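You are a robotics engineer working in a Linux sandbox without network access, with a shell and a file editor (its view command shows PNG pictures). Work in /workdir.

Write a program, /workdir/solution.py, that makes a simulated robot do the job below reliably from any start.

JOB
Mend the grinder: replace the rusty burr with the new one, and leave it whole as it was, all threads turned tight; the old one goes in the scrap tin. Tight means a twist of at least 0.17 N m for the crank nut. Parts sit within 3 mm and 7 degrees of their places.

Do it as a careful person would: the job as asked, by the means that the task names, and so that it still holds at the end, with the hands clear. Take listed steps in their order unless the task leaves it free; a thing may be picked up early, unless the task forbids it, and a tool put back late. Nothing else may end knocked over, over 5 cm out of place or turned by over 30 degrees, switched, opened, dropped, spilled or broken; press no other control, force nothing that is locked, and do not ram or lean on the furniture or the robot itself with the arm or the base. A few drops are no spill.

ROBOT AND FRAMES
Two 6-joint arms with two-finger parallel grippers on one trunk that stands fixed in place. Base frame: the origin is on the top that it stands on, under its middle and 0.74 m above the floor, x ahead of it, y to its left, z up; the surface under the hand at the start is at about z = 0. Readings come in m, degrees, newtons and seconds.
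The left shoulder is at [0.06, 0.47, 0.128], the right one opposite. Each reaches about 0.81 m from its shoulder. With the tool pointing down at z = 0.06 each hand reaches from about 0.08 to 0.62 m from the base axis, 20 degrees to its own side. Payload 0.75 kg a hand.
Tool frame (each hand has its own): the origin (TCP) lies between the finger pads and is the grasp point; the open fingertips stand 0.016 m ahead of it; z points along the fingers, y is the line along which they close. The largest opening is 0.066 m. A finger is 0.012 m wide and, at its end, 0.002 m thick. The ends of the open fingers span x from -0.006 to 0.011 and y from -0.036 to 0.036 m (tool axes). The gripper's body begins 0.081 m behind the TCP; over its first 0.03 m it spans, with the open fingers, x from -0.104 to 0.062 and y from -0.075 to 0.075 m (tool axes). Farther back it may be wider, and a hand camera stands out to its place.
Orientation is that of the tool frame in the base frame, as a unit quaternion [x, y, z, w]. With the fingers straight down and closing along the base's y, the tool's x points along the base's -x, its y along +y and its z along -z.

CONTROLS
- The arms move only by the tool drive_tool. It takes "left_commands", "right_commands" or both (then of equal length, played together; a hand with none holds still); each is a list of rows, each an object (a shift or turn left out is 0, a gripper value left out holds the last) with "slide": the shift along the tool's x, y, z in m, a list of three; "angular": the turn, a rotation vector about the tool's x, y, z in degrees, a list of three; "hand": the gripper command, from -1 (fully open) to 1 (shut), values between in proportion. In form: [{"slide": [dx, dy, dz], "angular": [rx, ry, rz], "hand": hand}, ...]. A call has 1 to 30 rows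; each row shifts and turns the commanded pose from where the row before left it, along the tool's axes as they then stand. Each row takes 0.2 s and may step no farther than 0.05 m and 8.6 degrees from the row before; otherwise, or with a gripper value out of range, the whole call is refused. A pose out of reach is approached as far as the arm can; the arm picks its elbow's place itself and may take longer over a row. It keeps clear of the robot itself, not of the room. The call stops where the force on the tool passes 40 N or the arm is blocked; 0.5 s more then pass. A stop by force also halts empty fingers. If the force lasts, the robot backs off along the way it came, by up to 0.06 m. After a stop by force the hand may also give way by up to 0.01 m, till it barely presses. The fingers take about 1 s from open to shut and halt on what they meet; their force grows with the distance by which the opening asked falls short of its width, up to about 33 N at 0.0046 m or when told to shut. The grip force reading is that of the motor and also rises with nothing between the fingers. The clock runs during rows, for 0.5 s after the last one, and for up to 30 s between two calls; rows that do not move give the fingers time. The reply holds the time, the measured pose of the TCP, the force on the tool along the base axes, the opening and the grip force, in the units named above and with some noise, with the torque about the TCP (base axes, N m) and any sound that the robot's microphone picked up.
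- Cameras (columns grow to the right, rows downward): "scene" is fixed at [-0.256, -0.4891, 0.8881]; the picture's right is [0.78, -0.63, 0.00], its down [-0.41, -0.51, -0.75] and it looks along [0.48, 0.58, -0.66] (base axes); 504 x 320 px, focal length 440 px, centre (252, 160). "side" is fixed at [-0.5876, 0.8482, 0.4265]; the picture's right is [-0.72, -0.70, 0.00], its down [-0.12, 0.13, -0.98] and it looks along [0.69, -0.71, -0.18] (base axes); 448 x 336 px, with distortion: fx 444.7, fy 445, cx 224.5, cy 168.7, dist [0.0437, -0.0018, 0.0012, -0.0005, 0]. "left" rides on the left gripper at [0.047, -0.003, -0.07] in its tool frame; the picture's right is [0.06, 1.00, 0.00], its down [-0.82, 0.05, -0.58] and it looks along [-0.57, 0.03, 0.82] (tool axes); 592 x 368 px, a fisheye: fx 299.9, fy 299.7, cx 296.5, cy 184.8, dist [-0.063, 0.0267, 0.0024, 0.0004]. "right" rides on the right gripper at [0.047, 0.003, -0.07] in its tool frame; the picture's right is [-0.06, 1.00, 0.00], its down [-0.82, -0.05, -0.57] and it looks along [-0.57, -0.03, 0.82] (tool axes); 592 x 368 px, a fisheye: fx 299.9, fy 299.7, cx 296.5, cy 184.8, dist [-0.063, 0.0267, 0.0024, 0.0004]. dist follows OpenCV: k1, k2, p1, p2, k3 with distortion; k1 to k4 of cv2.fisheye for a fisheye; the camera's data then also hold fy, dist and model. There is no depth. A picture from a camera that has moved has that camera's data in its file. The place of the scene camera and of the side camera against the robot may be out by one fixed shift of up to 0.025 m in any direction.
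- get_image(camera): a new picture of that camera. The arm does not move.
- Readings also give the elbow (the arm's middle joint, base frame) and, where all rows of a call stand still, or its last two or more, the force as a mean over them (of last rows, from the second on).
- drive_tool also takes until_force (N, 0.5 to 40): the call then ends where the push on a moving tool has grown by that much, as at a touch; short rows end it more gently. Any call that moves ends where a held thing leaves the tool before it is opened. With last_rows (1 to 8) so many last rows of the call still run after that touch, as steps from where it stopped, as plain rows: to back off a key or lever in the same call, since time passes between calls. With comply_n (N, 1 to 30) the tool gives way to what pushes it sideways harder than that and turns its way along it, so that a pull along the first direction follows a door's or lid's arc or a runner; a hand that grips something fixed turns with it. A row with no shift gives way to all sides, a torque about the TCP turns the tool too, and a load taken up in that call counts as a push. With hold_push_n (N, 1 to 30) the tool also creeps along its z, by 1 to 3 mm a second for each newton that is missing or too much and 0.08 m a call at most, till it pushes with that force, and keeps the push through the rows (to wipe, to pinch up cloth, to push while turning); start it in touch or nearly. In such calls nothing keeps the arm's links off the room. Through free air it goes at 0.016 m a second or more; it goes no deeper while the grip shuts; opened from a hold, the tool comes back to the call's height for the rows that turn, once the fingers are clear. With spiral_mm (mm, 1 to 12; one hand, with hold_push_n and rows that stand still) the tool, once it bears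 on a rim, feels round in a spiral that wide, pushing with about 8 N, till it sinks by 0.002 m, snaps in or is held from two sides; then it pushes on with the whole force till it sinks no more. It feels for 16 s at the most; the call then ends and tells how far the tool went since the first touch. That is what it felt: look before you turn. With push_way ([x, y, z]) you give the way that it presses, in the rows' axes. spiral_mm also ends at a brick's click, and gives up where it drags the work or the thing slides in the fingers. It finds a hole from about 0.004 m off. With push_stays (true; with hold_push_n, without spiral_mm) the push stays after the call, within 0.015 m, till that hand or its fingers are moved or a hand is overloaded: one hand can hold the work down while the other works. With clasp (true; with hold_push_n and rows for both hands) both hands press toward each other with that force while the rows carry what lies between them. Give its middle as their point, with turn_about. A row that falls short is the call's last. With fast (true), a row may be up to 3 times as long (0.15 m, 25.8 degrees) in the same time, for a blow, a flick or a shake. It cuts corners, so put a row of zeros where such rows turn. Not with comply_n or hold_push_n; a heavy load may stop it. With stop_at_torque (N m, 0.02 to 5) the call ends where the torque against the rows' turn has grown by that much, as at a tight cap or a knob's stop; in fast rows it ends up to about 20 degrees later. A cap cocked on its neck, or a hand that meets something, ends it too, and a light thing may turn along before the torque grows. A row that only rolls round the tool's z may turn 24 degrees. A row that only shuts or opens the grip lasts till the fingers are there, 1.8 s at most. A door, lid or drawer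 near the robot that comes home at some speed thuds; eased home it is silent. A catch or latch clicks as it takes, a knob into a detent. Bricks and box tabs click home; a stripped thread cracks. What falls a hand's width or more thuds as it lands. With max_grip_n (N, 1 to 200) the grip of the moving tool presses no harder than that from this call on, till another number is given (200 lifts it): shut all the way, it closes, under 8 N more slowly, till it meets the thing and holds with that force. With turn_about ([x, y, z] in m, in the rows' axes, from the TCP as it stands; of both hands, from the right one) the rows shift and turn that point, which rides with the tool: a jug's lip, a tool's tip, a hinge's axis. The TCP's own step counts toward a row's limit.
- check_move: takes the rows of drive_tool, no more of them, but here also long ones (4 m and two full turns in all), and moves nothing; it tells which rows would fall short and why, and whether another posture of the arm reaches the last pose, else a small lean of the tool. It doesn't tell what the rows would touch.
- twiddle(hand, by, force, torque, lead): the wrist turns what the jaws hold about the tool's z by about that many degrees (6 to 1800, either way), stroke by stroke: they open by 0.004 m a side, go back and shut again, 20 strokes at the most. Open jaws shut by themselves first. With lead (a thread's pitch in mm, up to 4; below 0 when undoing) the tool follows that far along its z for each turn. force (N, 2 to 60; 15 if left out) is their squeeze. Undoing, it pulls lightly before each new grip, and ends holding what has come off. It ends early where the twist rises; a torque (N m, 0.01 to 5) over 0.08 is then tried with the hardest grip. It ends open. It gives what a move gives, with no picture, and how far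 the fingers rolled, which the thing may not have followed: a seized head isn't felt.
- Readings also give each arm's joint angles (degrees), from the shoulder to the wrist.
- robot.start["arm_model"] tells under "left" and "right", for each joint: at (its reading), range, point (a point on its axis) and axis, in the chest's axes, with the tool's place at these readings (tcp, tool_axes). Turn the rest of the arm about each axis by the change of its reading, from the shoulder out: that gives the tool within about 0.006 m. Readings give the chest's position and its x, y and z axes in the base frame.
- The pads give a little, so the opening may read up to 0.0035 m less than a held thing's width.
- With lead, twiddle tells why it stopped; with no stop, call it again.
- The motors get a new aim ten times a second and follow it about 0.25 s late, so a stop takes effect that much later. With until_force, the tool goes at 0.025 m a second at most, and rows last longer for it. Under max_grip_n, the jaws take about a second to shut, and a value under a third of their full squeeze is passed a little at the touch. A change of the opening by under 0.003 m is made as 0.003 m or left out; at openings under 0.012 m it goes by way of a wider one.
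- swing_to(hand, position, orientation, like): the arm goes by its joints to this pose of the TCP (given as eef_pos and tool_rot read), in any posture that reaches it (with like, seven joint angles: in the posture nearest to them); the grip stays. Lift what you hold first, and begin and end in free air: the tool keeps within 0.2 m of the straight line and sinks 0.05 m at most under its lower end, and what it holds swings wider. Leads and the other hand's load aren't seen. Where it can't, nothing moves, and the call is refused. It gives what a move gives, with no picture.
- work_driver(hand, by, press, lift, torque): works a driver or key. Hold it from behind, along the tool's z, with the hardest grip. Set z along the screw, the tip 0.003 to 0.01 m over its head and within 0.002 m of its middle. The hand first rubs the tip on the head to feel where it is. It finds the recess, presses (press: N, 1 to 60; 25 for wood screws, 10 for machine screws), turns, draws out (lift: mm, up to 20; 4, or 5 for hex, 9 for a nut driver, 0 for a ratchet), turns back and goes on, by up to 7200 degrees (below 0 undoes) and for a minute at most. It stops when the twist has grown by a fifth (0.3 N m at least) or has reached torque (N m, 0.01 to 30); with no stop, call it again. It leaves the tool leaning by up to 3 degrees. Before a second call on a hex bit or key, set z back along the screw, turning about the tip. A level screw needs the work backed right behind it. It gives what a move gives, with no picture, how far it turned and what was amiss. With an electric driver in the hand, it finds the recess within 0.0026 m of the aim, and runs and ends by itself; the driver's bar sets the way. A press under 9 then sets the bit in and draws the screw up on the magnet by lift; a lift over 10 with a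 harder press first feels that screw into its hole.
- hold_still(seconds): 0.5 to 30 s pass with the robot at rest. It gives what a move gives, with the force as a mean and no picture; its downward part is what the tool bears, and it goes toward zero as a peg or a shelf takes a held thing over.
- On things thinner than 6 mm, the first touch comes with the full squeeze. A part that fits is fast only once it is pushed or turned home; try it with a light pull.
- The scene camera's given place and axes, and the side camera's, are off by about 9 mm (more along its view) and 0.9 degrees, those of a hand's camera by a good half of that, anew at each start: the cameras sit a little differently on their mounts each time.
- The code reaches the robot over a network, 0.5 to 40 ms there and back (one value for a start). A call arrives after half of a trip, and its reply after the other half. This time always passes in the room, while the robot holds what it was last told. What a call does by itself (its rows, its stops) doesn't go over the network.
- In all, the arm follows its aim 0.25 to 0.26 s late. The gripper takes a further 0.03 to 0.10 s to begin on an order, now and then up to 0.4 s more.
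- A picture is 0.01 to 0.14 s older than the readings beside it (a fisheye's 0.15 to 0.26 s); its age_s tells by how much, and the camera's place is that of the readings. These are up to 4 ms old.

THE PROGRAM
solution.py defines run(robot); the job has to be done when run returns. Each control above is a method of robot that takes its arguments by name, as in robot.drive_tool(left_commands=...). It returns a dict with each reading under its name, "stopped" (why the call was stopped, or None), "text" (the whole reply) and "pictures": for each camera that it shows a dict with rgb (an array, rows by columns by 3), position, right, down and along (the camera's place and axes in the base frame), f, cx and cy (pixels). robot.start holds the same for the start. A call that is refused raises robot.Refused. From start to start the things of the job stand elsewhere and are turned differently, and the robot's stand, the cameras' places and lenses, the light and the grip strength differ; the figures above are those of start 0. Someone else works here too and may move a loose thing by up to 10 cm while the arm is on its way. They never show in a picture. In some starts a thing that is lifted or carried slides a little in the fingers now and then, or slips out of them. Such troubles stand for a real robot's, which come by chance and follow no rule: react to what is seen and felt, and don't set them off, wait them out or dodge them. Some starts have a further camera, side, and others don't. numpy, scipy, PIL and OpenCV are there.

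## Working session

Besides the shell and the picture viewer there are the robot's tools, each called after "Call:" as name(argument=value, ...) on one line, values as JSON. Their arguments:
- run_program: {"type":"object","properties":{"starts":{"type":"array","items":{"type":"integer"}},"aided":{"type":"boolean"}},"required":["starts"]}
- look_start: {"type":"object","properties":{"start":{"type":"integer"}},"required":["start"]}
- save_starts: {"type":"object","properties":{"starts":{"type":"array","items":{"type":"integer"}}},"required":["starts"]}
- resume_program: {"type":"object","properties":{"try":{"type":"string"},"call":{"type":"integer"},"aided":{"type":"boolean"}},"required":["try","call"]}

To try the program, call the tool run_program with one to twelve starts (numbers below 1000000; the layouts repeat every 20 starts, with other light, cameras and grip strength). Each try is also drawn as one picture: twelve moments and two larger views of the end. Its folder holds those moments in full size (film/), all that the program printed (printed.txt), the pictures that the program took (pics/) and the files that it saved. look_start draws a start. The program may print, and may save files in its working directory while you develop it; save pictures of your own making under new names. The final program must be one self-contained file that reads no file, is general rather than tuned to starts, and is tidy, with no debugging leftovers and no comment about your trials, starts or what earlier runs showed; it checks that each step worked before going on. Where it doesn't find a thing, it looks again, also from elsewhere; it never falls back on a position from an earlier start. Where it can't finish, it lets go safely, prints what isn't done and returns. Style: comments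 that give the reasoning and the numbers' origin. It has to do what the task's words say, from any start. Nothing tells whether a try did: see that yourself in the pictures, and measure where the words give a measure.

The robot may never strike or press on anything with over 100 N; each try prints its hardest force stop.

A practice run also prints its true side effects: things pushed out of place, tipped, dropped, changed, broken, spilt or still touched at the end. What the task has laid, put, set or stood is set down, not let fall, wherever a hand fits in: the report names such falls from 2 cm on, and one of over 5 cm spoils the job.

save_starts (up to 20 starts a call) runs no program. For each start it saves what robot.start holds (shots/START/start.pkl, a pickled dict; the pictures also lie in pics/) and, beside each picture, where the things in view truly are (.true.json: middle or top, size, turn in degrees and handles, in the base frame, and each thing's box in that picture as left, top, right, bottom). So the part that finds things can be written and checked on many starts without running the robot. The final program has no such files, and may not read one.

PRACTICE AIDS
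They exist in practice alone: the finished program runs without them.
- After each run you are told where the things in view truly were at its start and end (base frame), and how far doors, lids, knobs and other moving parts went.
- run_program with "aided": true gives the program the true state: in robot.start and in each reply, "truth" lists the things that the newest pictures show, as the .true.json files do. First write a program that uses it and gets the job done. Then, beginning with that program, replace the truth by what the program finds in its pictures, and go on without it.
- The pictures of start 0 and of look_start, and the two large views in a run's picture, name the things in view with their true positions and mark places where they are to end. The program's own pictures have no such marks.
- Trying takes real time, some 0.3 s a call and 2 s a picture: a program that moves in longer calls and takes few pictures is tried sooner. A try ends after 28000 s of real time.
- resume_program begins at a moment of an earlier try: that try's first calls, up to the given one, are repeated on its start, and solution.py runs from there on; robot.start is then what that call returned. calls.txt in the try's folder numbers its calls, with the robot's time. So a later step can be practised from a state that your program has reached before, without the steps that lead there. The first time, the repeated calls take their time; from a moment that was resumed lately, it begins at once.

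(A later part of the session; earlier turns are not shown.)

View /workdir/v/a.png

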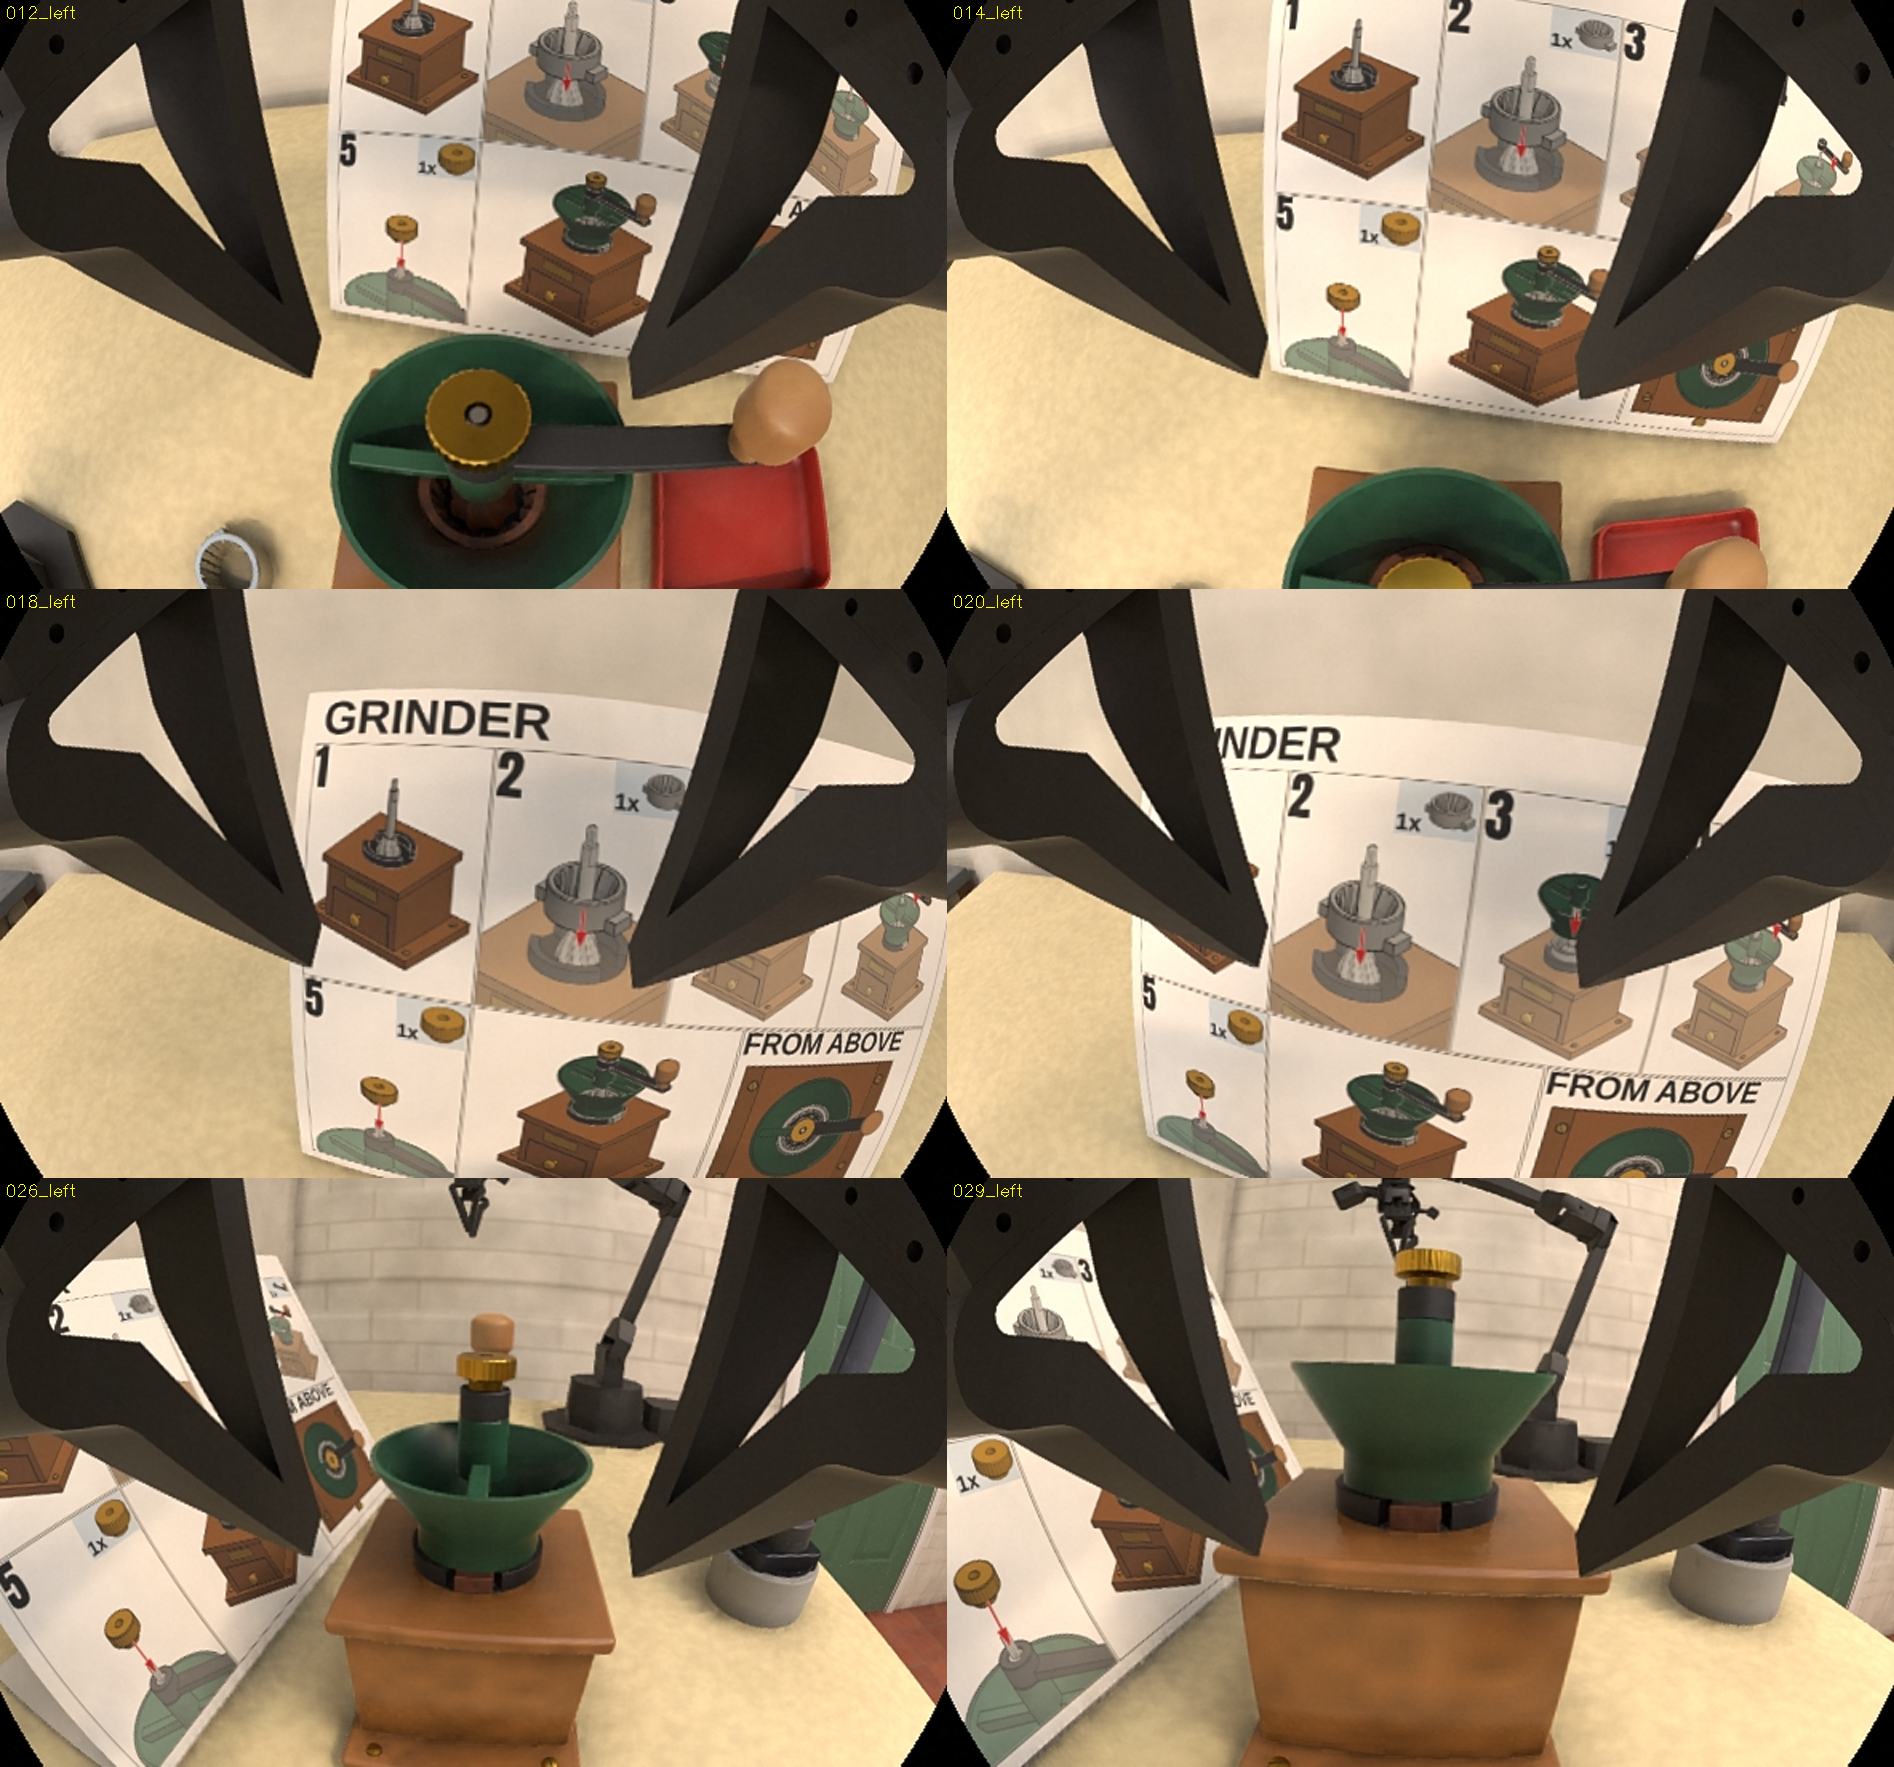

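```bash
cd /workdir; mkdir -p dev; cat > dev/kin.py <<'E'
import numpy as np
from scipy.spatial.transform import Rotation as Rot
DOWN=np.array([[-1.,0,0],[0,1,0],[0,0,-1]])
def Rz(d): return Rot.from_euler('z',d,degrees=True).as_matrix()
def Ry(d): return Rot.from_euler('y',d,degrees=True).as_matrix()
def Rx(d): return Rot.from_euler('x',d,degrees=True).as_matrix()
def rv2R(v): return Rot.from_rotvec(v).as_matrix()
def R2rv(R): return Rot.from_matrix(R).as_rotvec()
J6=[0,1,3,4,5,6]
class Kin:
    def __init__(s,start,h):
        m=start['arm_model'][h]; c=np.array([0,0,0.128])
        s.at=np.radians(m['at'])[J6]; s.pt=np.array(m['point'])[J6]+c; a=np.array(m['axis'])[J6]; s.ax=a/np.linalg.norm(a,axis=1)[:,None]
        s.tcp=np.array(m['tcp'])+c; u,_,v=np.linalg.svd(np.array(m['tool_axes']).T); s.R=u@v
        s.rng=np.radians(m['range'])[J6]
    def fk(s,q,jac=False):
        R=np.eye(3);t=np.zeros(3);A=[];P=[]
        for i in range(6):
            A.append(R@s.ax[i]);P.append(R@s.pt[i]+t)
            Ri=rv2R(s.ax[i]*(q[i]-s.at[i])); t=R@(s.pt[i]-Ri@s.pt[i])+t; R=R@Ri
        p=R@s.tcp+t; Rt=R@s.R
        if not jac: return p,Rt
        A=np.array(A);P=np.array(P)
        return p,Rt,np.vstack([np.cross(A,p-P).T,A.T])
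    def ik(s,p,R,q):
        q=q.copy()
        for _ in range(50):
            p1,R1,J=s.fk(q,True); e=np.r_[p-p1,R2rv(R@R1.T)]
            if np.abs(e).max()<1e-7: break
            d=np.linalg.solve(J.T@J+1e-6*np.eye(6),J.T@e); q+=d*min(1,0.3/np.abs(d).max())
        return q
class Log:
    def __init__(s,robot):
        s.robot=robot; s.start=robot.start; s.Refused=robot.Refused; s.log=[('start',{},robot.start)]
    def __getattr__(s,n):
        def f(**k):
            r=getattr(s.robot,n)(**k); s.log.append((n,k,r)); return r
        return f
    def save(s):
        import pickle; pickle.dump(s.log,open('log.pkl','wb'))
E
cat > solution.py <<'E'
import sys; sys.path.insert(0,'/workdir/dev')
from kin import *
def run(robot):
    robot=Log(robot); h='left'
    K=Kin(robot.start,h)
    st={'r':robot.start}
    def pose():
        r=st['r']; return np.array(r[h+'_eef_pos']),Rot.from_quat(r[h+'_tool_rot']).as_matrix()
    st['c']=pose()
    def go(p,R,step=0.02,pad=0):
        p0,R0=st['c']; p=np.array(p)
        rv=Rot.from_matrix(R0.T@R).as_rotvec(degrees=True)
        n=int(max(1,np.ceil(np.linalg.norm(p-p0)/step),np.ceil(np.linalg.norm(rv)/6)))
        rows=[];Rc=R0
        for i in range(n):
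            rows.append({'slide':list(Rc.T@(p-p0)/n),'angular':list(rv/n)}); Rc=Rc@Rot.from_rotvec(rv/n,degrees=True).as_matrix()
        st['r']=r=robot.drive_tool(**{h+'_commands':rows+[{}]*pad}); st['c']=(p,R)
        q=np.radians(r[h+'_joint angles'])[J6]; qc=K.ik(p,R,q); pm,Rm=pose(); qm=K.ik(pm,Rm,q)
        _,_,J=K.fk(q,True); tau=J.T@np.r_[r[h+'_wrist_force'],r[h+'_ft_torque']]
        print(np.round(p*1000,1),'e',np.round((pm-p)*1000,1),'dq',np.round(np.degrees(q-qc),2),'dq2',np.round(np.degrees(qm-qc),2),'tau',np.round(tau,2),r['stopped'])
    np.set_printoptions(suppress=True,linewidth=200)
    rng=np.random.default_rng(0)
    R0=Rz(-90)@DOWN
    go([0.245,0.15,0.27],R0,pad=2)
    for i in range(12):
        go(np.array([0.245,0.12,0.27])+rng.uniform(-1,1,3)*0.03,rv2R(rng.normal(0,0.08,3))@R0,pad=2)
    print('vertical slow')
    for z in list(np.arange(0.28,0.24,-0.004))+list(np.arange(0.24,0.28,0.004)):
        go([0.245,0.1,z],R0,pad=1)
    print('x slow')
    for x in list(np.arange(0.245,0.265,0.002))+list(np.arange(0.265,0.245,-0.002)):
        go([x,0.1,0.28],R0,pad=1)
    print('hold'); 
    for i in range(3):
        st['r']=r=robot.hold_still(seconds=3); print(pose()[0],r['left_wrist_force'])
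    robot.save()
E
```

```text
(no output)
```

Call:
run_program(starts=[0], aided=true)

```text
start 0: the program ran to its end; ended at 74 s after 60 calls; force stops 0; side effects: none; picture: runs/003_start0/film.png
truly, at the start (base frame, m): new burr middle [0.186, 0.257, 0.011], turned 46.0 degrees; grinder hopper middle [0.245, 0.1, 0.138], turned -90.0 degrees; grinder crank middle [0.245, 0.058, 0.189], turned -90.0 degrees; crank nut middle [0.245, 0.1, 0.188], turned -90.0 degrees; rusty burr middle [0.245, 0.1, 0.108], turned -90.0 degrees; scrap tin top [0.239, -0.068, 0.004], turned 89.0 degrees; grinder drawer middle [0.227, 0.1, 0.028], slid to 0.0 (shut 0.0, open 0.065); leaflet middle [0.469, 0.013, 0.133], turned -97.0 degrees
truly, at the end (base frame, m): new burr middle [0.186, 0.257, 0.011], turned 46.0 degrees; grinder hopper middle [0.245, 0.1, 0.138], turned -90.0 degrees; grinder crank middle [0.245, 0.058, 0.189], turned -90.0 degrees; crank nut middle [0.245, 0.1, 0.188], turned -90.0 degrees; rusty burr middle [0.245, 0.1, 0.108], turned -90.0 degrees; scrap tin top [0.239, -0.068, 0.004], turned 89.0 degrees; grinder drawer middle [0.227, 0.1, 0.028], slid to 0.0 (shut 0.0, open 0.065); leaflet middle [0.469, 0.013, 0.133], turned -97.0 degrees; scrap tin middle [0.239, -0.068, 0.013], turned 89.0 degrees
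truly, parts that move: grinder drawer slides from 0 (shut) to 65 (open) mm: 0 at the start, 0 to 0 on the way, 0 at the end
23  0.51 -0.38  0.07  0.49] tau [0.24 0.14 1.93 0.08 1.61 0.09] None
[261. 100. 280.] e [-2.9  0.7 -1.4] dq [ 0.49 -0.29  0.61 -0.28 -0.06  0.45] dq2 [ 0.48 -0.26  0.66 -0.38 -0.04  0.55] tau [0.33 0.84 2.64 0.1  1.7  0.11] None
[263. 100. 280.] e [-2.6  0.6 -1.2] dq [ 0.33 -0.22  0.54 -0.28  0.04  0.39] dq2 [ 0.4  -0.23  0.57 -0.27 -0.02  0.49] tau [0.3  0.66 2.6  0.15 1.77 0.11] None
[265. 100. 280.] e [-2.8  1.4 -1.1] dq [ 0.37 -0.45  0.88 -0.28 -0.07  0.43] dq2 [ 0.37 -0.42  0.82 -0.27 -0.09  0.46] tau [0.86 0.51 2.4  0.39 1.79 0.14] None
[265. 100. 280.] e [-2.7  1.4 -1. ] dq [ 0.37 -0.35  0.78 -0.28 -0.07  0.43] dq2 [ 0.36 -0.4   0.78 -0.27 -0.06  0.45] tau [-0.02  0.27  2.   -0.01  1.6   0.12] None
[263. 100. 280.] e [-0.7  1.3 -1. ] dq [ 0.13 -0.12  0.44 -0.28  0.04  0.19] dq2 [ 0.12 -0.15  0.42 -0.27  0.05  0.22] tau [ 0.26 -0.01  0.98  0.1   0.94  0.03] None
[261. 100. 280.] e [ 1.5  1.  -1. ] dq [-0.11  0.11  0.11 -0.28  0.04 -0.05] dq2 [-0.16  0.05  0.13 -0.19 -0.   -0.04] tau [-0.63 -0.48 -0.17 -0.31  0.19 -0.04] None
[259. 100. 280.] e [ 1.6 -0.4 -1.4] dq [-0.05  0.33 -0.21 -0.28  0.04  0.01] dq2 [-0.03  0.35 -0.23 -0.31  0.09  0.06] tau [-0.28 -0.96 -1.73 -0.17 -0.86 -0.07] None
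[257. 100. 280.] e [ 2.5 -0.3 -4.1] dq [-0.19  0.55  0.07 -0.28 -0.06 -0.13] dq2 [-0.14  0.56 -0.01 -0.31  0.01 -0.05] tau [-0.46 -0.95 -2.41 -0.32 -1.44 -0.08] None
[255. 100. 280.] e [ 2.7 -0.9 -5.3] dq [-0.13  0.77 -0.05 -0.28  0.03 -0.07] dq2 [-0.14  0.73 -0.01 -0.28 -0.04 -0.05] tau [-0.17 -0.84 -2.6  -0.16 -1.68 -0.07] None
[253. 100. 280.] e [ 3.5 -1.2 -6.7] dq [-0.27  0.89 -0.06 -0.28  0.03 -0.11] dq2 [-0.25  0.98 -0.09 -0.21  0.01 -0.14] tau [-0.43  0.22 -2.06 -0.28 -1.9  -0.06] None
[251. 100. 280.] e [ 4.3 -1.3 -6.1] dq [-0.31  1.1  -0.36 -0.28  0.12 -0.16] dq2 [-0.28  1.05 -0.31 -0.35  0.09 -0.2 ] tau [ 0.03 -0.24 -2.79  0.   -2.26 -0.08] None
[249. 100. 280.] e [ 3.9 -1.7 -6.4] dq [-0.26  1.11 -0.36 -0.28  0.11 -0.2 ] dq2 [-0.28  1.13 -0.36 -0.2   0.14 -0.16] tau [ 0.07 -0.1  -2.52 -0.02 -2.07 -0.08] None
[247. 100. 280.] e [ 4.3 -1.9 -5.7] dq [-0.31  1.22 -0.56 -0.28  0.2  -0.25] dq2 [-0.25  1.19 -0.58 -0.34  0.22 -0.17] tau [-0.15 -0.19 -2.23 -0.1  -1.85 -0.09] None
[245. 100. 280.] e [ 3.6 -1.6 -6.4] dq [-0.25  1.13 -0.25 -0.28  0.19 -0.19] dq2 [-0.2   1.1  -0.31 -0.3   0.15 -0.11] tau [-0.07 -0.9  -3.   -0.06 -1.97 -0.09] None
hold
[0.2482 0.0986 0.2737] [4.9, -8.1, 4.1]
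[0.2481 0.0989 0.2736] [5.2, -5.7, 3.1]
[0.2479 0.099  0.2738] [4.9, -8.1, 4.9]
```

```bash
cd /workdir; cat runs/003_start0/printed.txt
```

```text
[245. 150. 270.] e [2.4 0.8 2.6] dq [-0.19 -0.01 -0.42 -0.38  0.29  0.37] dq2 [-0.17  0.09 -0.62 -0.4   0.39  0.41] tau [ 0.11 -0.59 -0.3   0.12  0.09  0.12] None
[253.2 106.2 242.5] e [ 1.3  3.3 -2.2] dq [-0.22 -0.09  0.54 -0.36  0.15 -0.3 ] dq2 [-0.24 -0.1   0.56 -0.27  0.13 -0.29] tau [-0.25  0.9   2.45 -0.06  1.5  -0.12] None
[251.4 133.8 272.6] e [-0.3 -2.5 -4.6] dq [ 0.53  0.89 -0.19 -0.58  0.22  0.46] dq2 [ 0.49  0.89 -0.28 -0.53  0.28  0.33] tau [ 0.5  -0.6  -2.65  0.23 -1.56  0.1 ] None
[266.4  92.  283.8] e [ 1.1  3.  -1.2] dq [-0.23 -0.36  0.71 -0.23 -0.04  0.3 ] dq2 [-0.24 -0.22  0.53 -0.16  0.11  0.2 ] tau [-0.45  1.17  3.08 -0.1   1.94  0.07] None
[233.  115.4 241.7] e [ 2.5 -2.8 -5.8] dq [-0.05  1.03 -0.34 -0.2  -0.12 -0.12] dq2 [-0.07  1.06 -0.31 -0.2  -0.16 -0.13] tau [-0.02 -0.06 -2.5  -0.1  -1.83 -0.1 ] None
[251.9 113.  299.8] e [-1.7 -3.  -9.3] dq [ 0.6   1.15  0.2  -0.5   0.22  0.82] dq2 [ 0.67  1.1   0.29 -0.54  0.21  0.84] tau [ 0.04  1.91  1.21 -0.01 -0.19  0.08] None
[256.3 113.3 248.1] e [-2.4 -0.9  3.2] dq [ 0.47 -0.25 -0.22 -0.19  0.07  0.24] dq2 [ 0.47 -0.32 -0.19 -0.22  0.05  0.26] tau [ 0.37 -1.03 -0.89  0.2  -0.02  0.02] None
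[244.2 143.4 296. ] e [ 1.5 -0.6 -9.5] dq [-0.09  0.74  0.97 -0.16 -0.32  0.  ] dq2 [-0.1   0.84  0.85 -0.15 -0.21  0.04] tau [-0.19  1.83  1.15  0.06 -0.32 -0.12] None
[250.7 110.3 263.5] e [-1.9  0.   2.7] dq [ 0.34 -0.36 -0.12 -0.33  0.1   0.16] dq2 [ 0.33 -0.34 -0.07 -0.23  0.06  0.18] tau [ 0.11 -0.74 -0.64  0.06 -0.03  0.07] None
[220.  140.  287.2] e [ 2.8 -0.9 -3.8] dq [-0.16  0.68 -0.1  -0.28 -0.01  0.33] dq2 [-0.15  0.61 -0.02 -0.32 -0.09  0.35] tau [-0.24 -0.17 -2.19  0.04 -1.48  0.08] None
[235.2  99.  267. ] e [ 1.1  1.8 -2.5] dq [-0.08 -0.06  0.65 -0.41 -0.1   0.62] dq2 [-0.03 -0.05  0.59 -0.45 -0.12  0.61] tau [-0.1   0.67  2.56  0.23  1.59  0.08] None
[239.3 101.9 245.4] e [ 1.  -3.7 -6.5] dq [ 0.31  1.36 -0.59 -0.58  0.2   0.54] dq2 [ 0.33  1.35 -0.61 -0.47  0.2   0.5 ] tau [ 0.39 -0.4  -2.66  0.18 -1.8   0.09] None
[227.  146.5 261.9] e [-0.4 -2.5 -4.3] dq [ 0.52  0.74 -0.14 -0.5   0.04 -0.13] dq2 [ 0.58  0.83 -0.21 -0.62  0.11 -0.07] tau [ 0.11 -0.1  -2.29  0.01 -1.48 -0.12] None
vertical slow
[245. 100. 280.] e [ 1.2  2.2 -2.9] dq [-0.15 -0.07  0.65 -0.28 -0.11  0.11] dq2 [-0.13 -0.11  0.73 -0.34 -0.15  0.12] tau [-0.41  0.84  2.77 -0.17  1.74 -0.11] None
[245. 100. 276.] e [1.9 0.5 0.2] dq [-0.15  0.14 -0.25 -0.38  0.26  0.1 ] dq2 [-0.16  0.16 -0.27 -0.22  0.18  0.11] tau [-0.14 -0.87 -1.08 -0.04 -0.29 -0.06] None
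[245. 100. 272.] e [ 1.7  0.4 -1.6] dq [-0.15  0.34 -0.11 -0.38  0.23  0.1 ] dq2 [-0.08  0.38 -0.23 -0.33  0.31  0.01] tau [-0.45 -0.51 -1.74 -0.19 -1.05 -0.02] None
[245. 100. 268.] e [ 2.1 -0.3 -3.6] dq [-0.15  0.52 -0.05 -0.39  0.08  0.1 ] dq2 [-0.1   0.56 -0.09 -0.3   0.11  0.  ] tau [ 0.19 -0.68 -2.11  0.14 -1.29 -0.04] None
[245. 100. 264.] e [ 2.3 -0.7 -3.8] dq [-0.05  0.69 -0.26 -0.39  0.23  0.1 ] dq2 [-0.07  0.77 -0.35 -0.37  0.3   0.03] tau [-0.42 -0.63 -2.21 -0.21 -1.38 -0.07] None
[245. 100. 260.] e [ 2.5 -1.1 -3.9] dq [-0.05  0.85 -0.45 -0.39  0.26  0.1 ] dq2 [-0.07  0.87 -0.47 -0.37  0.32  0.04] tau [-0.22 -0.37 -2.11 -0.12 -1.44 -0.06] None
[245. 100. 256.] e [ 2.5 -1.1 -4.9] dq [-0.05  0.98 -0.42 -0.39  0.39  0.1 ] dq2 [-0.1   1.01 -0.47 -0.29  0.4   0.02] tau [ 0.02 -0.69 -1.96  0.05 -1.09 -0.03] None
[245. 100. 252.] e [ 2.4 -1.7 -7.5] dq [-0.05  1.11 -0.17 -0.39  0.11  0.1 ] dq2 [-0.02  1.17 -0.18 -0.36  0.1   0.1 ] tau [-0.12 -0.43 -2.78 -0.02 -1.93 -0.07] None
[245. 100. 248.] e [ 2.6 -1.4 -6.9] dq [-0.05  1.12 -0.29 -0.39  0.23  0.1 ] dq2 [-0.08  1.24 -0.39 -0.33  0.35  0.05] tau [-0.13 -0.29 -2.83 -0.05 -2.04 -0.09] None
[245. 100. 244.] e [ 2.3 -1.3 -7.6] dq [-0.05  1.12 -0.1  -0.39  0.14  0.1 ] dq2 [-0.05  1.19 -0.19 -0.33  0.2   0.08] tau [-0.33 -0.56 -2.96 -0.17 -1.96 -0.1 ] None
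[245. 100. 240.] e [ 1.8 -0.9 -7. ] dq [-0.05  1.01 -0.08 -0.39  0.14  0.1 ] dq2 [-0.01  1.09 -0.17 -0.33  0.27  0.12] tau [-0.47  0.12 -2.35 -0.23 -1.86 -0.03] None
[245. 100. 240.] e [ 1.7 -0.8 -7. ] dq [-0.05  1.01  0.02 -0.39  0.14  0.1 ] dq2 [-0.    1.06 -0.13 -0.33  0.26  0.13] tau [ 0.14 -0.66 -2.89  0.08 -1.86 -0.05] None
[245. 100. 244.] e [  0.9   0.8 -10.4] dq [-0.05  0.82  0.9  -0.39 -0.16  0.1 ] dq2 [-0.    0.87  0.79 -0.33 -0.11  0.13] tau [-0.45  0.88  0.03 -0.33 -0.54 -0.08] None
[245. 100. 248.] e [ 1.   0.7 -9.3] dq [-0.05  0.72  0.81 -0.39 -0.17  0.1 ] dq2 [-0.03  0.71  0.81 -0.29 -0.21  0.1 ] tau [-0.32  1.37  1.33 -0.21  0.18 -0.05] None
[245. 100. 252.] e [ 0.8  0.9 -9.2] dq [-0.05  0.61  0.93 -0.39 -0.29  0.1 ] dq2 [ 0.05  0.58  0.97 -0.44 -0.32  0.16] tau [ 0.21  1.54  1.5   0.07  0.22 -0.03] None
[245. 100. 256.] e [ 0.7  1.2 -7.9] dq [-0.05  0.38  0.98 -0.39 -0.31  0.1 ] dq2 [ 0.01  0.41  0.95 -0.36 -0.28  0.13] tau [ 0.06  1.19  1.68 -0.04  0.6  -0.05] None
[245. 100. 260.] e [ 0.8  1.5 -7.1] dq [-0.05  0.25  0.95 -0.39 -0.24  0.1 ] dq2 [-0.    0.29  0.98 -0.4  -0.29  0.1 ] tau [ 0.1   0.89  1.7   0.02  0.76 -0.02] None
[245. 100. 264.] e [ 0.2  1.8 -5.1] dq [-0.05  0.09  0.84 -0.39 -0.07  0.1 ] dq2 [ 0.02  0.11  0.84 -0.33 -0.12  0.13] tau [-0.33  0.92  1.92 -0.16  0.93  0.01] None
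[245. 100. 268.] e [ 0.4  1.4 -2.5] dq [-0.05 -0.08  0.55 -0.39 -0.12  0.1 ] dq2 [ 0.02  0.02  0.46 -0.33 -0.01  0.12] tau [ 0.16  0.83  2.12  0.02  1.18 -0.02] None
[245. 100. 272.] e [-0.1  2.4 -2.3] dq [-0.05 -0.26  0.89 -0.38 -0.07  0.1 ] dq2 [ 0.02 -0.23  0.77 -0.33 -0.07  0.12] tau [ 0.09  0.69  2.15  0.02  1.3  -0.03] None
[245. 100. 276.] e [ 0.1  2.3 -1.9] dq [-0.05 -0.26  0.75 -0.28 -0.14  0.1 ] dq2 [ 0.   -0.18  0.63 -0.33  0.02  0.09] tau [-0.13  0.61  2.72 -0.14  1.85 -0.03] None
[245. 100. 280.] e [ 0.1  2.3 -2.4] dq [-0.05 -0.37  0.95 -0.28 -0.21  0.11] dq2 [-0.03 -0.33  0.94 -0.26 -0.28  0.07] tau [-0.19  0.65  2.55 -0.07  1.67 -0.01] None
x slow
[245. 100. 280.] e [ 0.1  2.2 -2.3] dq [-0.05 -0.37  0.85 -0.28 -0.21  0.11] dq2 [ 0.04 -0.36  0.97 -0.41 -0.35  0.11] tau [-0.2   0.66  2.53 -0.09  1.66  0.02] None
[247. 100. 280.] e [-1.4  1.7 -1.7] dq [ 0.19 -0.38  0.84 -0.28 -0.2   0.35] dq2 [ 0.19 -0.33  0.8  -0.26 -0.15  0.29] tau [0.41 0.74 2.52 0.21 1.6  0.02] None
[249. 100. 280.] e [-3.2  0.9 -2.2] dq [ 0.44 -0.39  1.04 -0.28 -0.29  0.5 ] dq2 [ 0.46 -0.38  0.97 -0.26 -0.27  0.48] tau [0.32 0.62 2.49 0.17 1.67 0.11] None
[251. 100. 280.] e [-3.6  0.9 -1.5] dq [ 0.59 -0.4   0.84 -0.28 -0.08  0.54] dq2 [ 0.51 -0.39  0.85 -0.26 -0.14  0.53] tau [0.14 0.89 2.58 0.05 1.57 0.08] None
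[253. 100. 280.] e [-3.2  0.7 -1. ] dq [ 0.53 -0.31  0.64 -0.28  0.03  0.49] dq2 [ 0.47 -0.28  0.6  -0.26  0.    0.49] tau [0.3  0.53 2.68 0.12 1.88 0.08] None
[255. 100. 280.] e [-3.6 -0.5 -0.9] dq [ 0.57 -0.13  0.35 -0.28  0.13  0.63] dq2 [ 0.59 -0.08  0.29 -0.26  0.11  0.61] tau [0.1  0.42 1.9  0.05 1.38 0.1 ] None
[257. 100. 280.] e [-3.  -0.2 -0.6] dq [ 0.51 -0.05  0.17 -0.28  0.24  0.57] dq2 [ 0.5  -0.06  0.21 -0.27  0.18  0.51] tau [0.44 0.75 2.74 0.22 1.82 0.12] None
[259. 100. 280.] e [-2.5  0.9 -0.9] dq [ 0.35 -0.27  0.49 -0.28  0.14  0.51] dq2 [ 0.42 -0.23  0.51 -0.38  0.07  0.49] tau [0.24 0.14 1.93 0.08 1.61 0.09] None
[261. 100. 280.] e [-2.9  0.7 -1.4] dq [ 0.49 -0.29  0.61 -0.28 -0.06  0.45] dq2 [ 0.48 -0.26  0.66 -0.38 -0.04  0.55] tau [0.33 0.84 2.64 0.1  1.7  0.11] None
[263. 100. 280.] e [-2.6  0.6 -1.2] dq [ 0.33 -0.22  0.54 -0.28  0.04  0.39] dq2 [ 0.4  -0.23  0.57 -0.27 -0.02  0.49] tau [0.3  0.66 2.6  0.15 1.77 0.11] None
[265. 100. 280.] e [-2.8  1.4 -1.1] dq [ 0.37 -0.45  0.88 -0.28 -0.07  0.43] dq2 [ 0.37 -0.42  0.82 -0.27 -0.09  0.46] tau [0.86 0.51 2.4  0.39 1.79 0.14] None
[265. 100. 280.] e [-2.7  1.4 -1. ] dq [ 0.37 -0.35  0.78 -0.28 -0.07  0.43] dq2 [ 0.36 -0.4   0.78 -0.27 -0.06  0.45] tau [-0.02  0.27  2.   -0.01  1.6   0.12] None
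[263. 100. 280.] e [-0.7  1.3 -1. ] dq [ 0.13 -0.12  0.44 -0.28  0.04  0.19] dq2 [ 0.12 -0.15  0.42 -0.27  0.05  0.22] tau [ 0.26 -0.01  0.98  0.1   0.94  0.03] None
[261. 100. 280.] e [ 1.5  1.  -1. ] dq [-0.11  0.11  0.11 -0.28  0.04 -0.05] dq2 [-0.16  0.05  0.13 -0.19 -0.   -0.04] tau [-0.63 -0.48 -0.17 -0.31  0.19 -0.04] None
[259. 100. 280.] e [ 1.6 -0.4 -1.4] dq [-0.05  0.33 -0.21 -0.28  0.04  0.01] dq2 [-0.03  0.35 -0.23 -0.31  0.09  0.06] tau [-0.28 -0.96 -1.73 -0.17 -0.86 -0.07] None
[257. 100. 280.] e [ 2.5 -0.3 -4.1] dq [-0.19  0.55  0.07 -0.28 -0.06 -0.13] dq2 [-0.14  0.56 -0.01 -0.31  0.01 -0.05] tau [-0.46 -0.95 -2.41 -0.32 -1.44 -0.08] None
[255. 100. 280.] e [ 2.7 -0.9 -5.3] dq [-0.13  0.77 -0.05 -0.28  0.03 -0.07] dq2 [-0.14  0.73 -0.01 -0.28 -0.04 -0.05] tau [-0.17 -0.84 -2.6  -0.16 -1.68 -0.07] None
[253. 100. 280.] e [ 3.5 -1.2 -6.7] dq [-0.27  0.89 -0.06 -0.28  0.03 -0.11] dq2 [-0.25  0.98 -0.09 -0.21  0.01 -0.14] tau [-0.43  0.22 -2.06 -0.28 -1.9  -0.06] None
[251. 100. 280.] e [ 4.3 -1.3 -6.1] dq [-0.31  1.1  -0.36 -0.28  0.12 -0.16] dq2 [-0.28  1.05 -0.31 -0.35  0.09 -0.2 ] tau [ 0.03 -0.24 -2.79  0.   -2.26 -0.08] None
[249. 100. 280.] e [ 3.9 -1.7 -6.4] dq [-0.26  1.11 -0.36 -0.28  0.11 -0.2 ] dq2 [-0.28  1.13 -0.36 -0.2   0.14 -0.16] tau [ 0.07 -0.1  -2.52 -0.02 -2.07 -0.08] None
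[247. 100. 280.] e [ 4.3 -1.9 -5.7] dq [-0.31  1.22 -0.56 -0.28  0.2  -0.25] dq2 [-0.25  1.19 -0.58 -0.34  0.22 -0.17] tau [-0.15 -0.19 -2.23 -0.1  -1.85 -0.09] None
[245. 100. 280.] e [ 3.6 -1.6 -6.4] dq [-0.25  1.13 -0.25 -0.28  0.19 -0.19] dq2 [-0.2   1.1  -0.31 -0.3   0.15 -0.11] tau [-0.07 -0.9  -3.   -0.06 -1.97 -0.09] None
hold
[0.2482 0.0986 0.2737] [4.9, -8.1, 4.1]
[0.2481 0.0989 0.2736] [5.2, -5.7, 3.1]
[0.2479 0.099  0.2738] [4.9, -8.1, 4.9]
```

```bash
cd /workdir; cat > dev/motion.py <<'E'
import math
import numpy as np
import cv2

UP = np.array([0.0, 0.0, 1.0])
def rot(v):
    return cv2.Rodrigues(np.asarray(v, float))[0]
def rotvec(R):
    return cv2.Rodrigues(np.asarray(R, float))[0].ravel()
def rot_z(deg): return rot([0, 0, math.radians(deg)])
def rot_y(deg): return rot([0, math.radians(deg), 0])
def rot_x(deg): return rot([math.radians(deg), 0, 0])
def pose(p=(0, 0, 0), R=None):
    T = np.eye(4); T[:3, 3] = p
    if R is not None: T[:3, :3] = R
    return T
def inv(T):
    return pose(-T[:3, :3].T @ T[:3, 3], T[:3, :3].T)
def apply(T, X):
    return np.asarray(X) @ T[:3, :3].T + T[:3, 3]
def gap(A, B):
    return np.r_[B[:3, 3] - A[:3, 3], rotvec(B[:3, :3] @ A[:3, :3].T)]
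def moved(T, d):
    return pose(T[:3, 3] + d[:3], rot(d[3:]) @ T[:3, :3])
def ortho(M):
    u, _, v = np.linalg.svd(M); return u @ v
def quat_matrix(q):
    from scipy.spatial.transform import Rotation
    return Rotation.from_quat(q).as_matrix()
def downward(heading, lean=0.0):
    """heading: the way the hand camera looks (tool -x); lean: fingers lean toward the heading."""
    return rot_z(heading) @ rot_y(-lean) @ np.diag([-1.0, 1.0, -1.0])

JOINTS = [0, 1, 3, 4, 5, 6]
PLAY = np.radians([0.72, 1.45, 1.2, 0.35, 0.5, 0.65])
class Arm:
    def __init__(self, robot, side):
        self.robot, self.side = robot, side
        m = robot.start['arm_model'][side]; c = np.array(robot.start['chest position'])
        self.at = np.radians(m['at'])[JOINTS]
        self.points = np.array(m['point'])[JOINTS] + c
        a = np.array(m['axis'])[JOINTS]; self.axes = a / np.linalg.norm(a, axis=1)[:, None]
        self.tool0 = pose(np.array(m['tcp']) + c, ortho(np.array(m['tool_axes']).T))
        self.range = np.radians(m['range'])[JOINTS]
        self.read(robot.start); self.resync()
    def fk(self, q, jac=False):
        T = np.eye(4); A = []; P = []
        for i in range(6):
            A.append(T[:3, :3] @ self.axes[i]); P.append(apply(T, self.points[i]))
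            R = rot(self.axes[i] * (q[i] - self.at[i])); T = T @ pose(self.points[i] - R @ self.points[i], R)
        T = T @ self.tool0
        if not jac: return T
        A = np.array(A); return T, np.vstack([np.cross(A, T[:3, 3] - np.array(P)).T, A.T])
    def ik(self, T, q):
        q = q.copy()
        for _ in range(60):
            T1, J = self.fk(q, True); e = gap(T1, T)
            if np.abs(e).max() < 2e-6: return q
            d = np.linalg.solve(J.T @ J + 1e-6 * np.eye(6), J.T @ e); q += d * min(1, 0.3 / np.abs(d).max())
            q[2] = max(q[2], 0.05)
        return None
    def read(self, r):
        s = self.side; self.reply = r
        self.T = pose(r[s + '_eef_pos'], quat_matrix(r[s + '_tool_rot']))
        q = np.radians(r[s + '_joint angles'])[JOINTS]
        T1, J = self.fk(q, True); W = np.r_[[1 / 1e-4] * 3, [1 / 1.2e-3] * 3]; A = J * W[:, None]
        self.q = q + np.linalg.solve(A.T @ A + np.eye(6) / 8e-4 ** 2, A.T @ (gap(T1, self.T) * W))
        self.T = self.fk(self.q)
        self.width = r[s + '_gripper_width']; self.force = np.array(r[s + '_wrist_force'])
    def resync(self):
        self.qc = self.q.copy(); self.mid = np.zeros(6)
    def run(self, qs, hand=None, pad=1, **kw):
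        """qs: joint waypoints wanted."""
        rows = []; Tc = self.fk(self.qc); q0 = self.q.copy(); last = q0.copy(); qc = self.qc.copy(); way = np.zeros(6)
        for q in qs:
            go = np.abs(q - last) > np.radians(0.04); s = np.sign(q - last)
            qc = np.where(go, q + self.mid + s * PLAY / 2, qc); last = np.where(go, q, last); way = np.where(go, s, way)
            T = self.fk(qc); D = inv(Tc) @ T; Tc = T
            rows.append({'slide': D[:3, 3].tolist(), 'angular': np.degrees(rotvec(D[:3, :3])).tolist()})
        if hand is not None: rows[0]['hand'] = hand
        rows += [{}] * pad
        r = self.robot.drive_tool(**{self.side + '_commands': rows}, **kw)
        self.read(r); self.qc = qc
        if r['stopped']: self.resync()
        else:
            lag = self.qc - self.q
            slid = (way != 0) & (np.abs(self.q - q0) > np.radians(0.06))
            self.mid = np.where(slid, lag - way * PLAY / 2, self.mid)
            stuck = (way != 0) & ~slid
            self.mid = np.where(stuck, lag - way * PLAY / 2, self.mid)
        return r
    def go(self, T, step=0.02, hand=None, **kw):
        T0 = self.T; d = gap(T0, T)
        n = int(max(1, math.ceil(np.linalg.norm(d[:3]) / step), math.ceil(np.degrees(np.linalg.norm(d[3:])) / 5.5)))
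        qs = []; q = self.q
        for i in range(1, n + 1):
            q = self.ik(moved(T0, d * i / n), q)
            if q is None: raise ValueError('out of reach')
            qs.append(q)
        for i in range(0, n, 28): r = self.run(qs[i:i + 28], hand=hand, **kw)
        return r
    def settle(self, T, tol=0.0005, tries=6, log=None):
        for k in range(tries):
            d = gap(self.T, T)
            if log: print('   settle', k, np.round(d[:3] * 1000, 1), np.round(np.degrees(d[3:]), 2), 'mid', np.round(np.degrees(self.mid), 2))
            if np.linalg.norm(d[:3]) < tol and np.linalg.norm(d[3:]) < 0.006: return True
            self.go(T, pad=0)
        return False
    def grip(self, hand, n=1, **kw):
        r = self.robot.drive_tool(**{self.side + '_commands': [{'hand': hand}] * n}, **kw); self.read(r); return r
E
cat > solution.py <<'E'
import sys; sys.path.insert(0,'/workdir/dev')
from kin import Log
from motion import *
def run(robot):
    np.set_printoptions(suppress=True,linewidth=200)
    robot=Log(robot)
    G=np.array([t for t in robot.start['truth'] if t['name']=='crank nut'][0]['centre']); G[2]=0
    h='left' if G[1]>0.01 or (abs(G[1])<0.01 and robot.start['left_eef_pos'][1]<0.4) else 'right'; s=1 if h=='left' else -1
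    a=Arm(robot,h); H=-90*s
    def pic(): robot.hold_still(seconds=0.5); robot.get_image(camera=h)
    a.go(pose([0.25,0.4*s,0.30],downward(H/2)))
    a.go(pose([0.25,0.4*s,0.15],downward(0)))
    for g in [-1,-0.6,-0.2,0.2,0.5,1]:
        a.grip(g); pic()
    a.grip(-1)
    a.go(pose([0.25,0.4*s,0.27],downward(H/2)))
    V=[(0,.10,.26,0,0),(0,.06,.26,0,0),(0,.03,.24,0,0),(0,0,.235,0,10),(0,0,.22,0,0),(0,0.04,.23,30*s,0),(0,0.04,.23,60*s,0),(0,0.04,.23,-30*s,0),(0,0.1,.22,0,15),(0,0.12,.16,0,30),(0,0.12,.19,30*s,30)]
    for dx,back,z,dh,lean in V:
        hd=H+dh; p=G+[dx,0,z]-back*np.array([np.cos(np.radians(hd)),np.sin(np.radians(hd)),0])
        T=pose(p,downward(hd,lean))
        try:
            a.go(T); print('view',p,hd,lean); a.settle(T,log=True); pic()
        except ValueError as e: print(e,p)
    robot.save()
E
```

```text
(no output)
```

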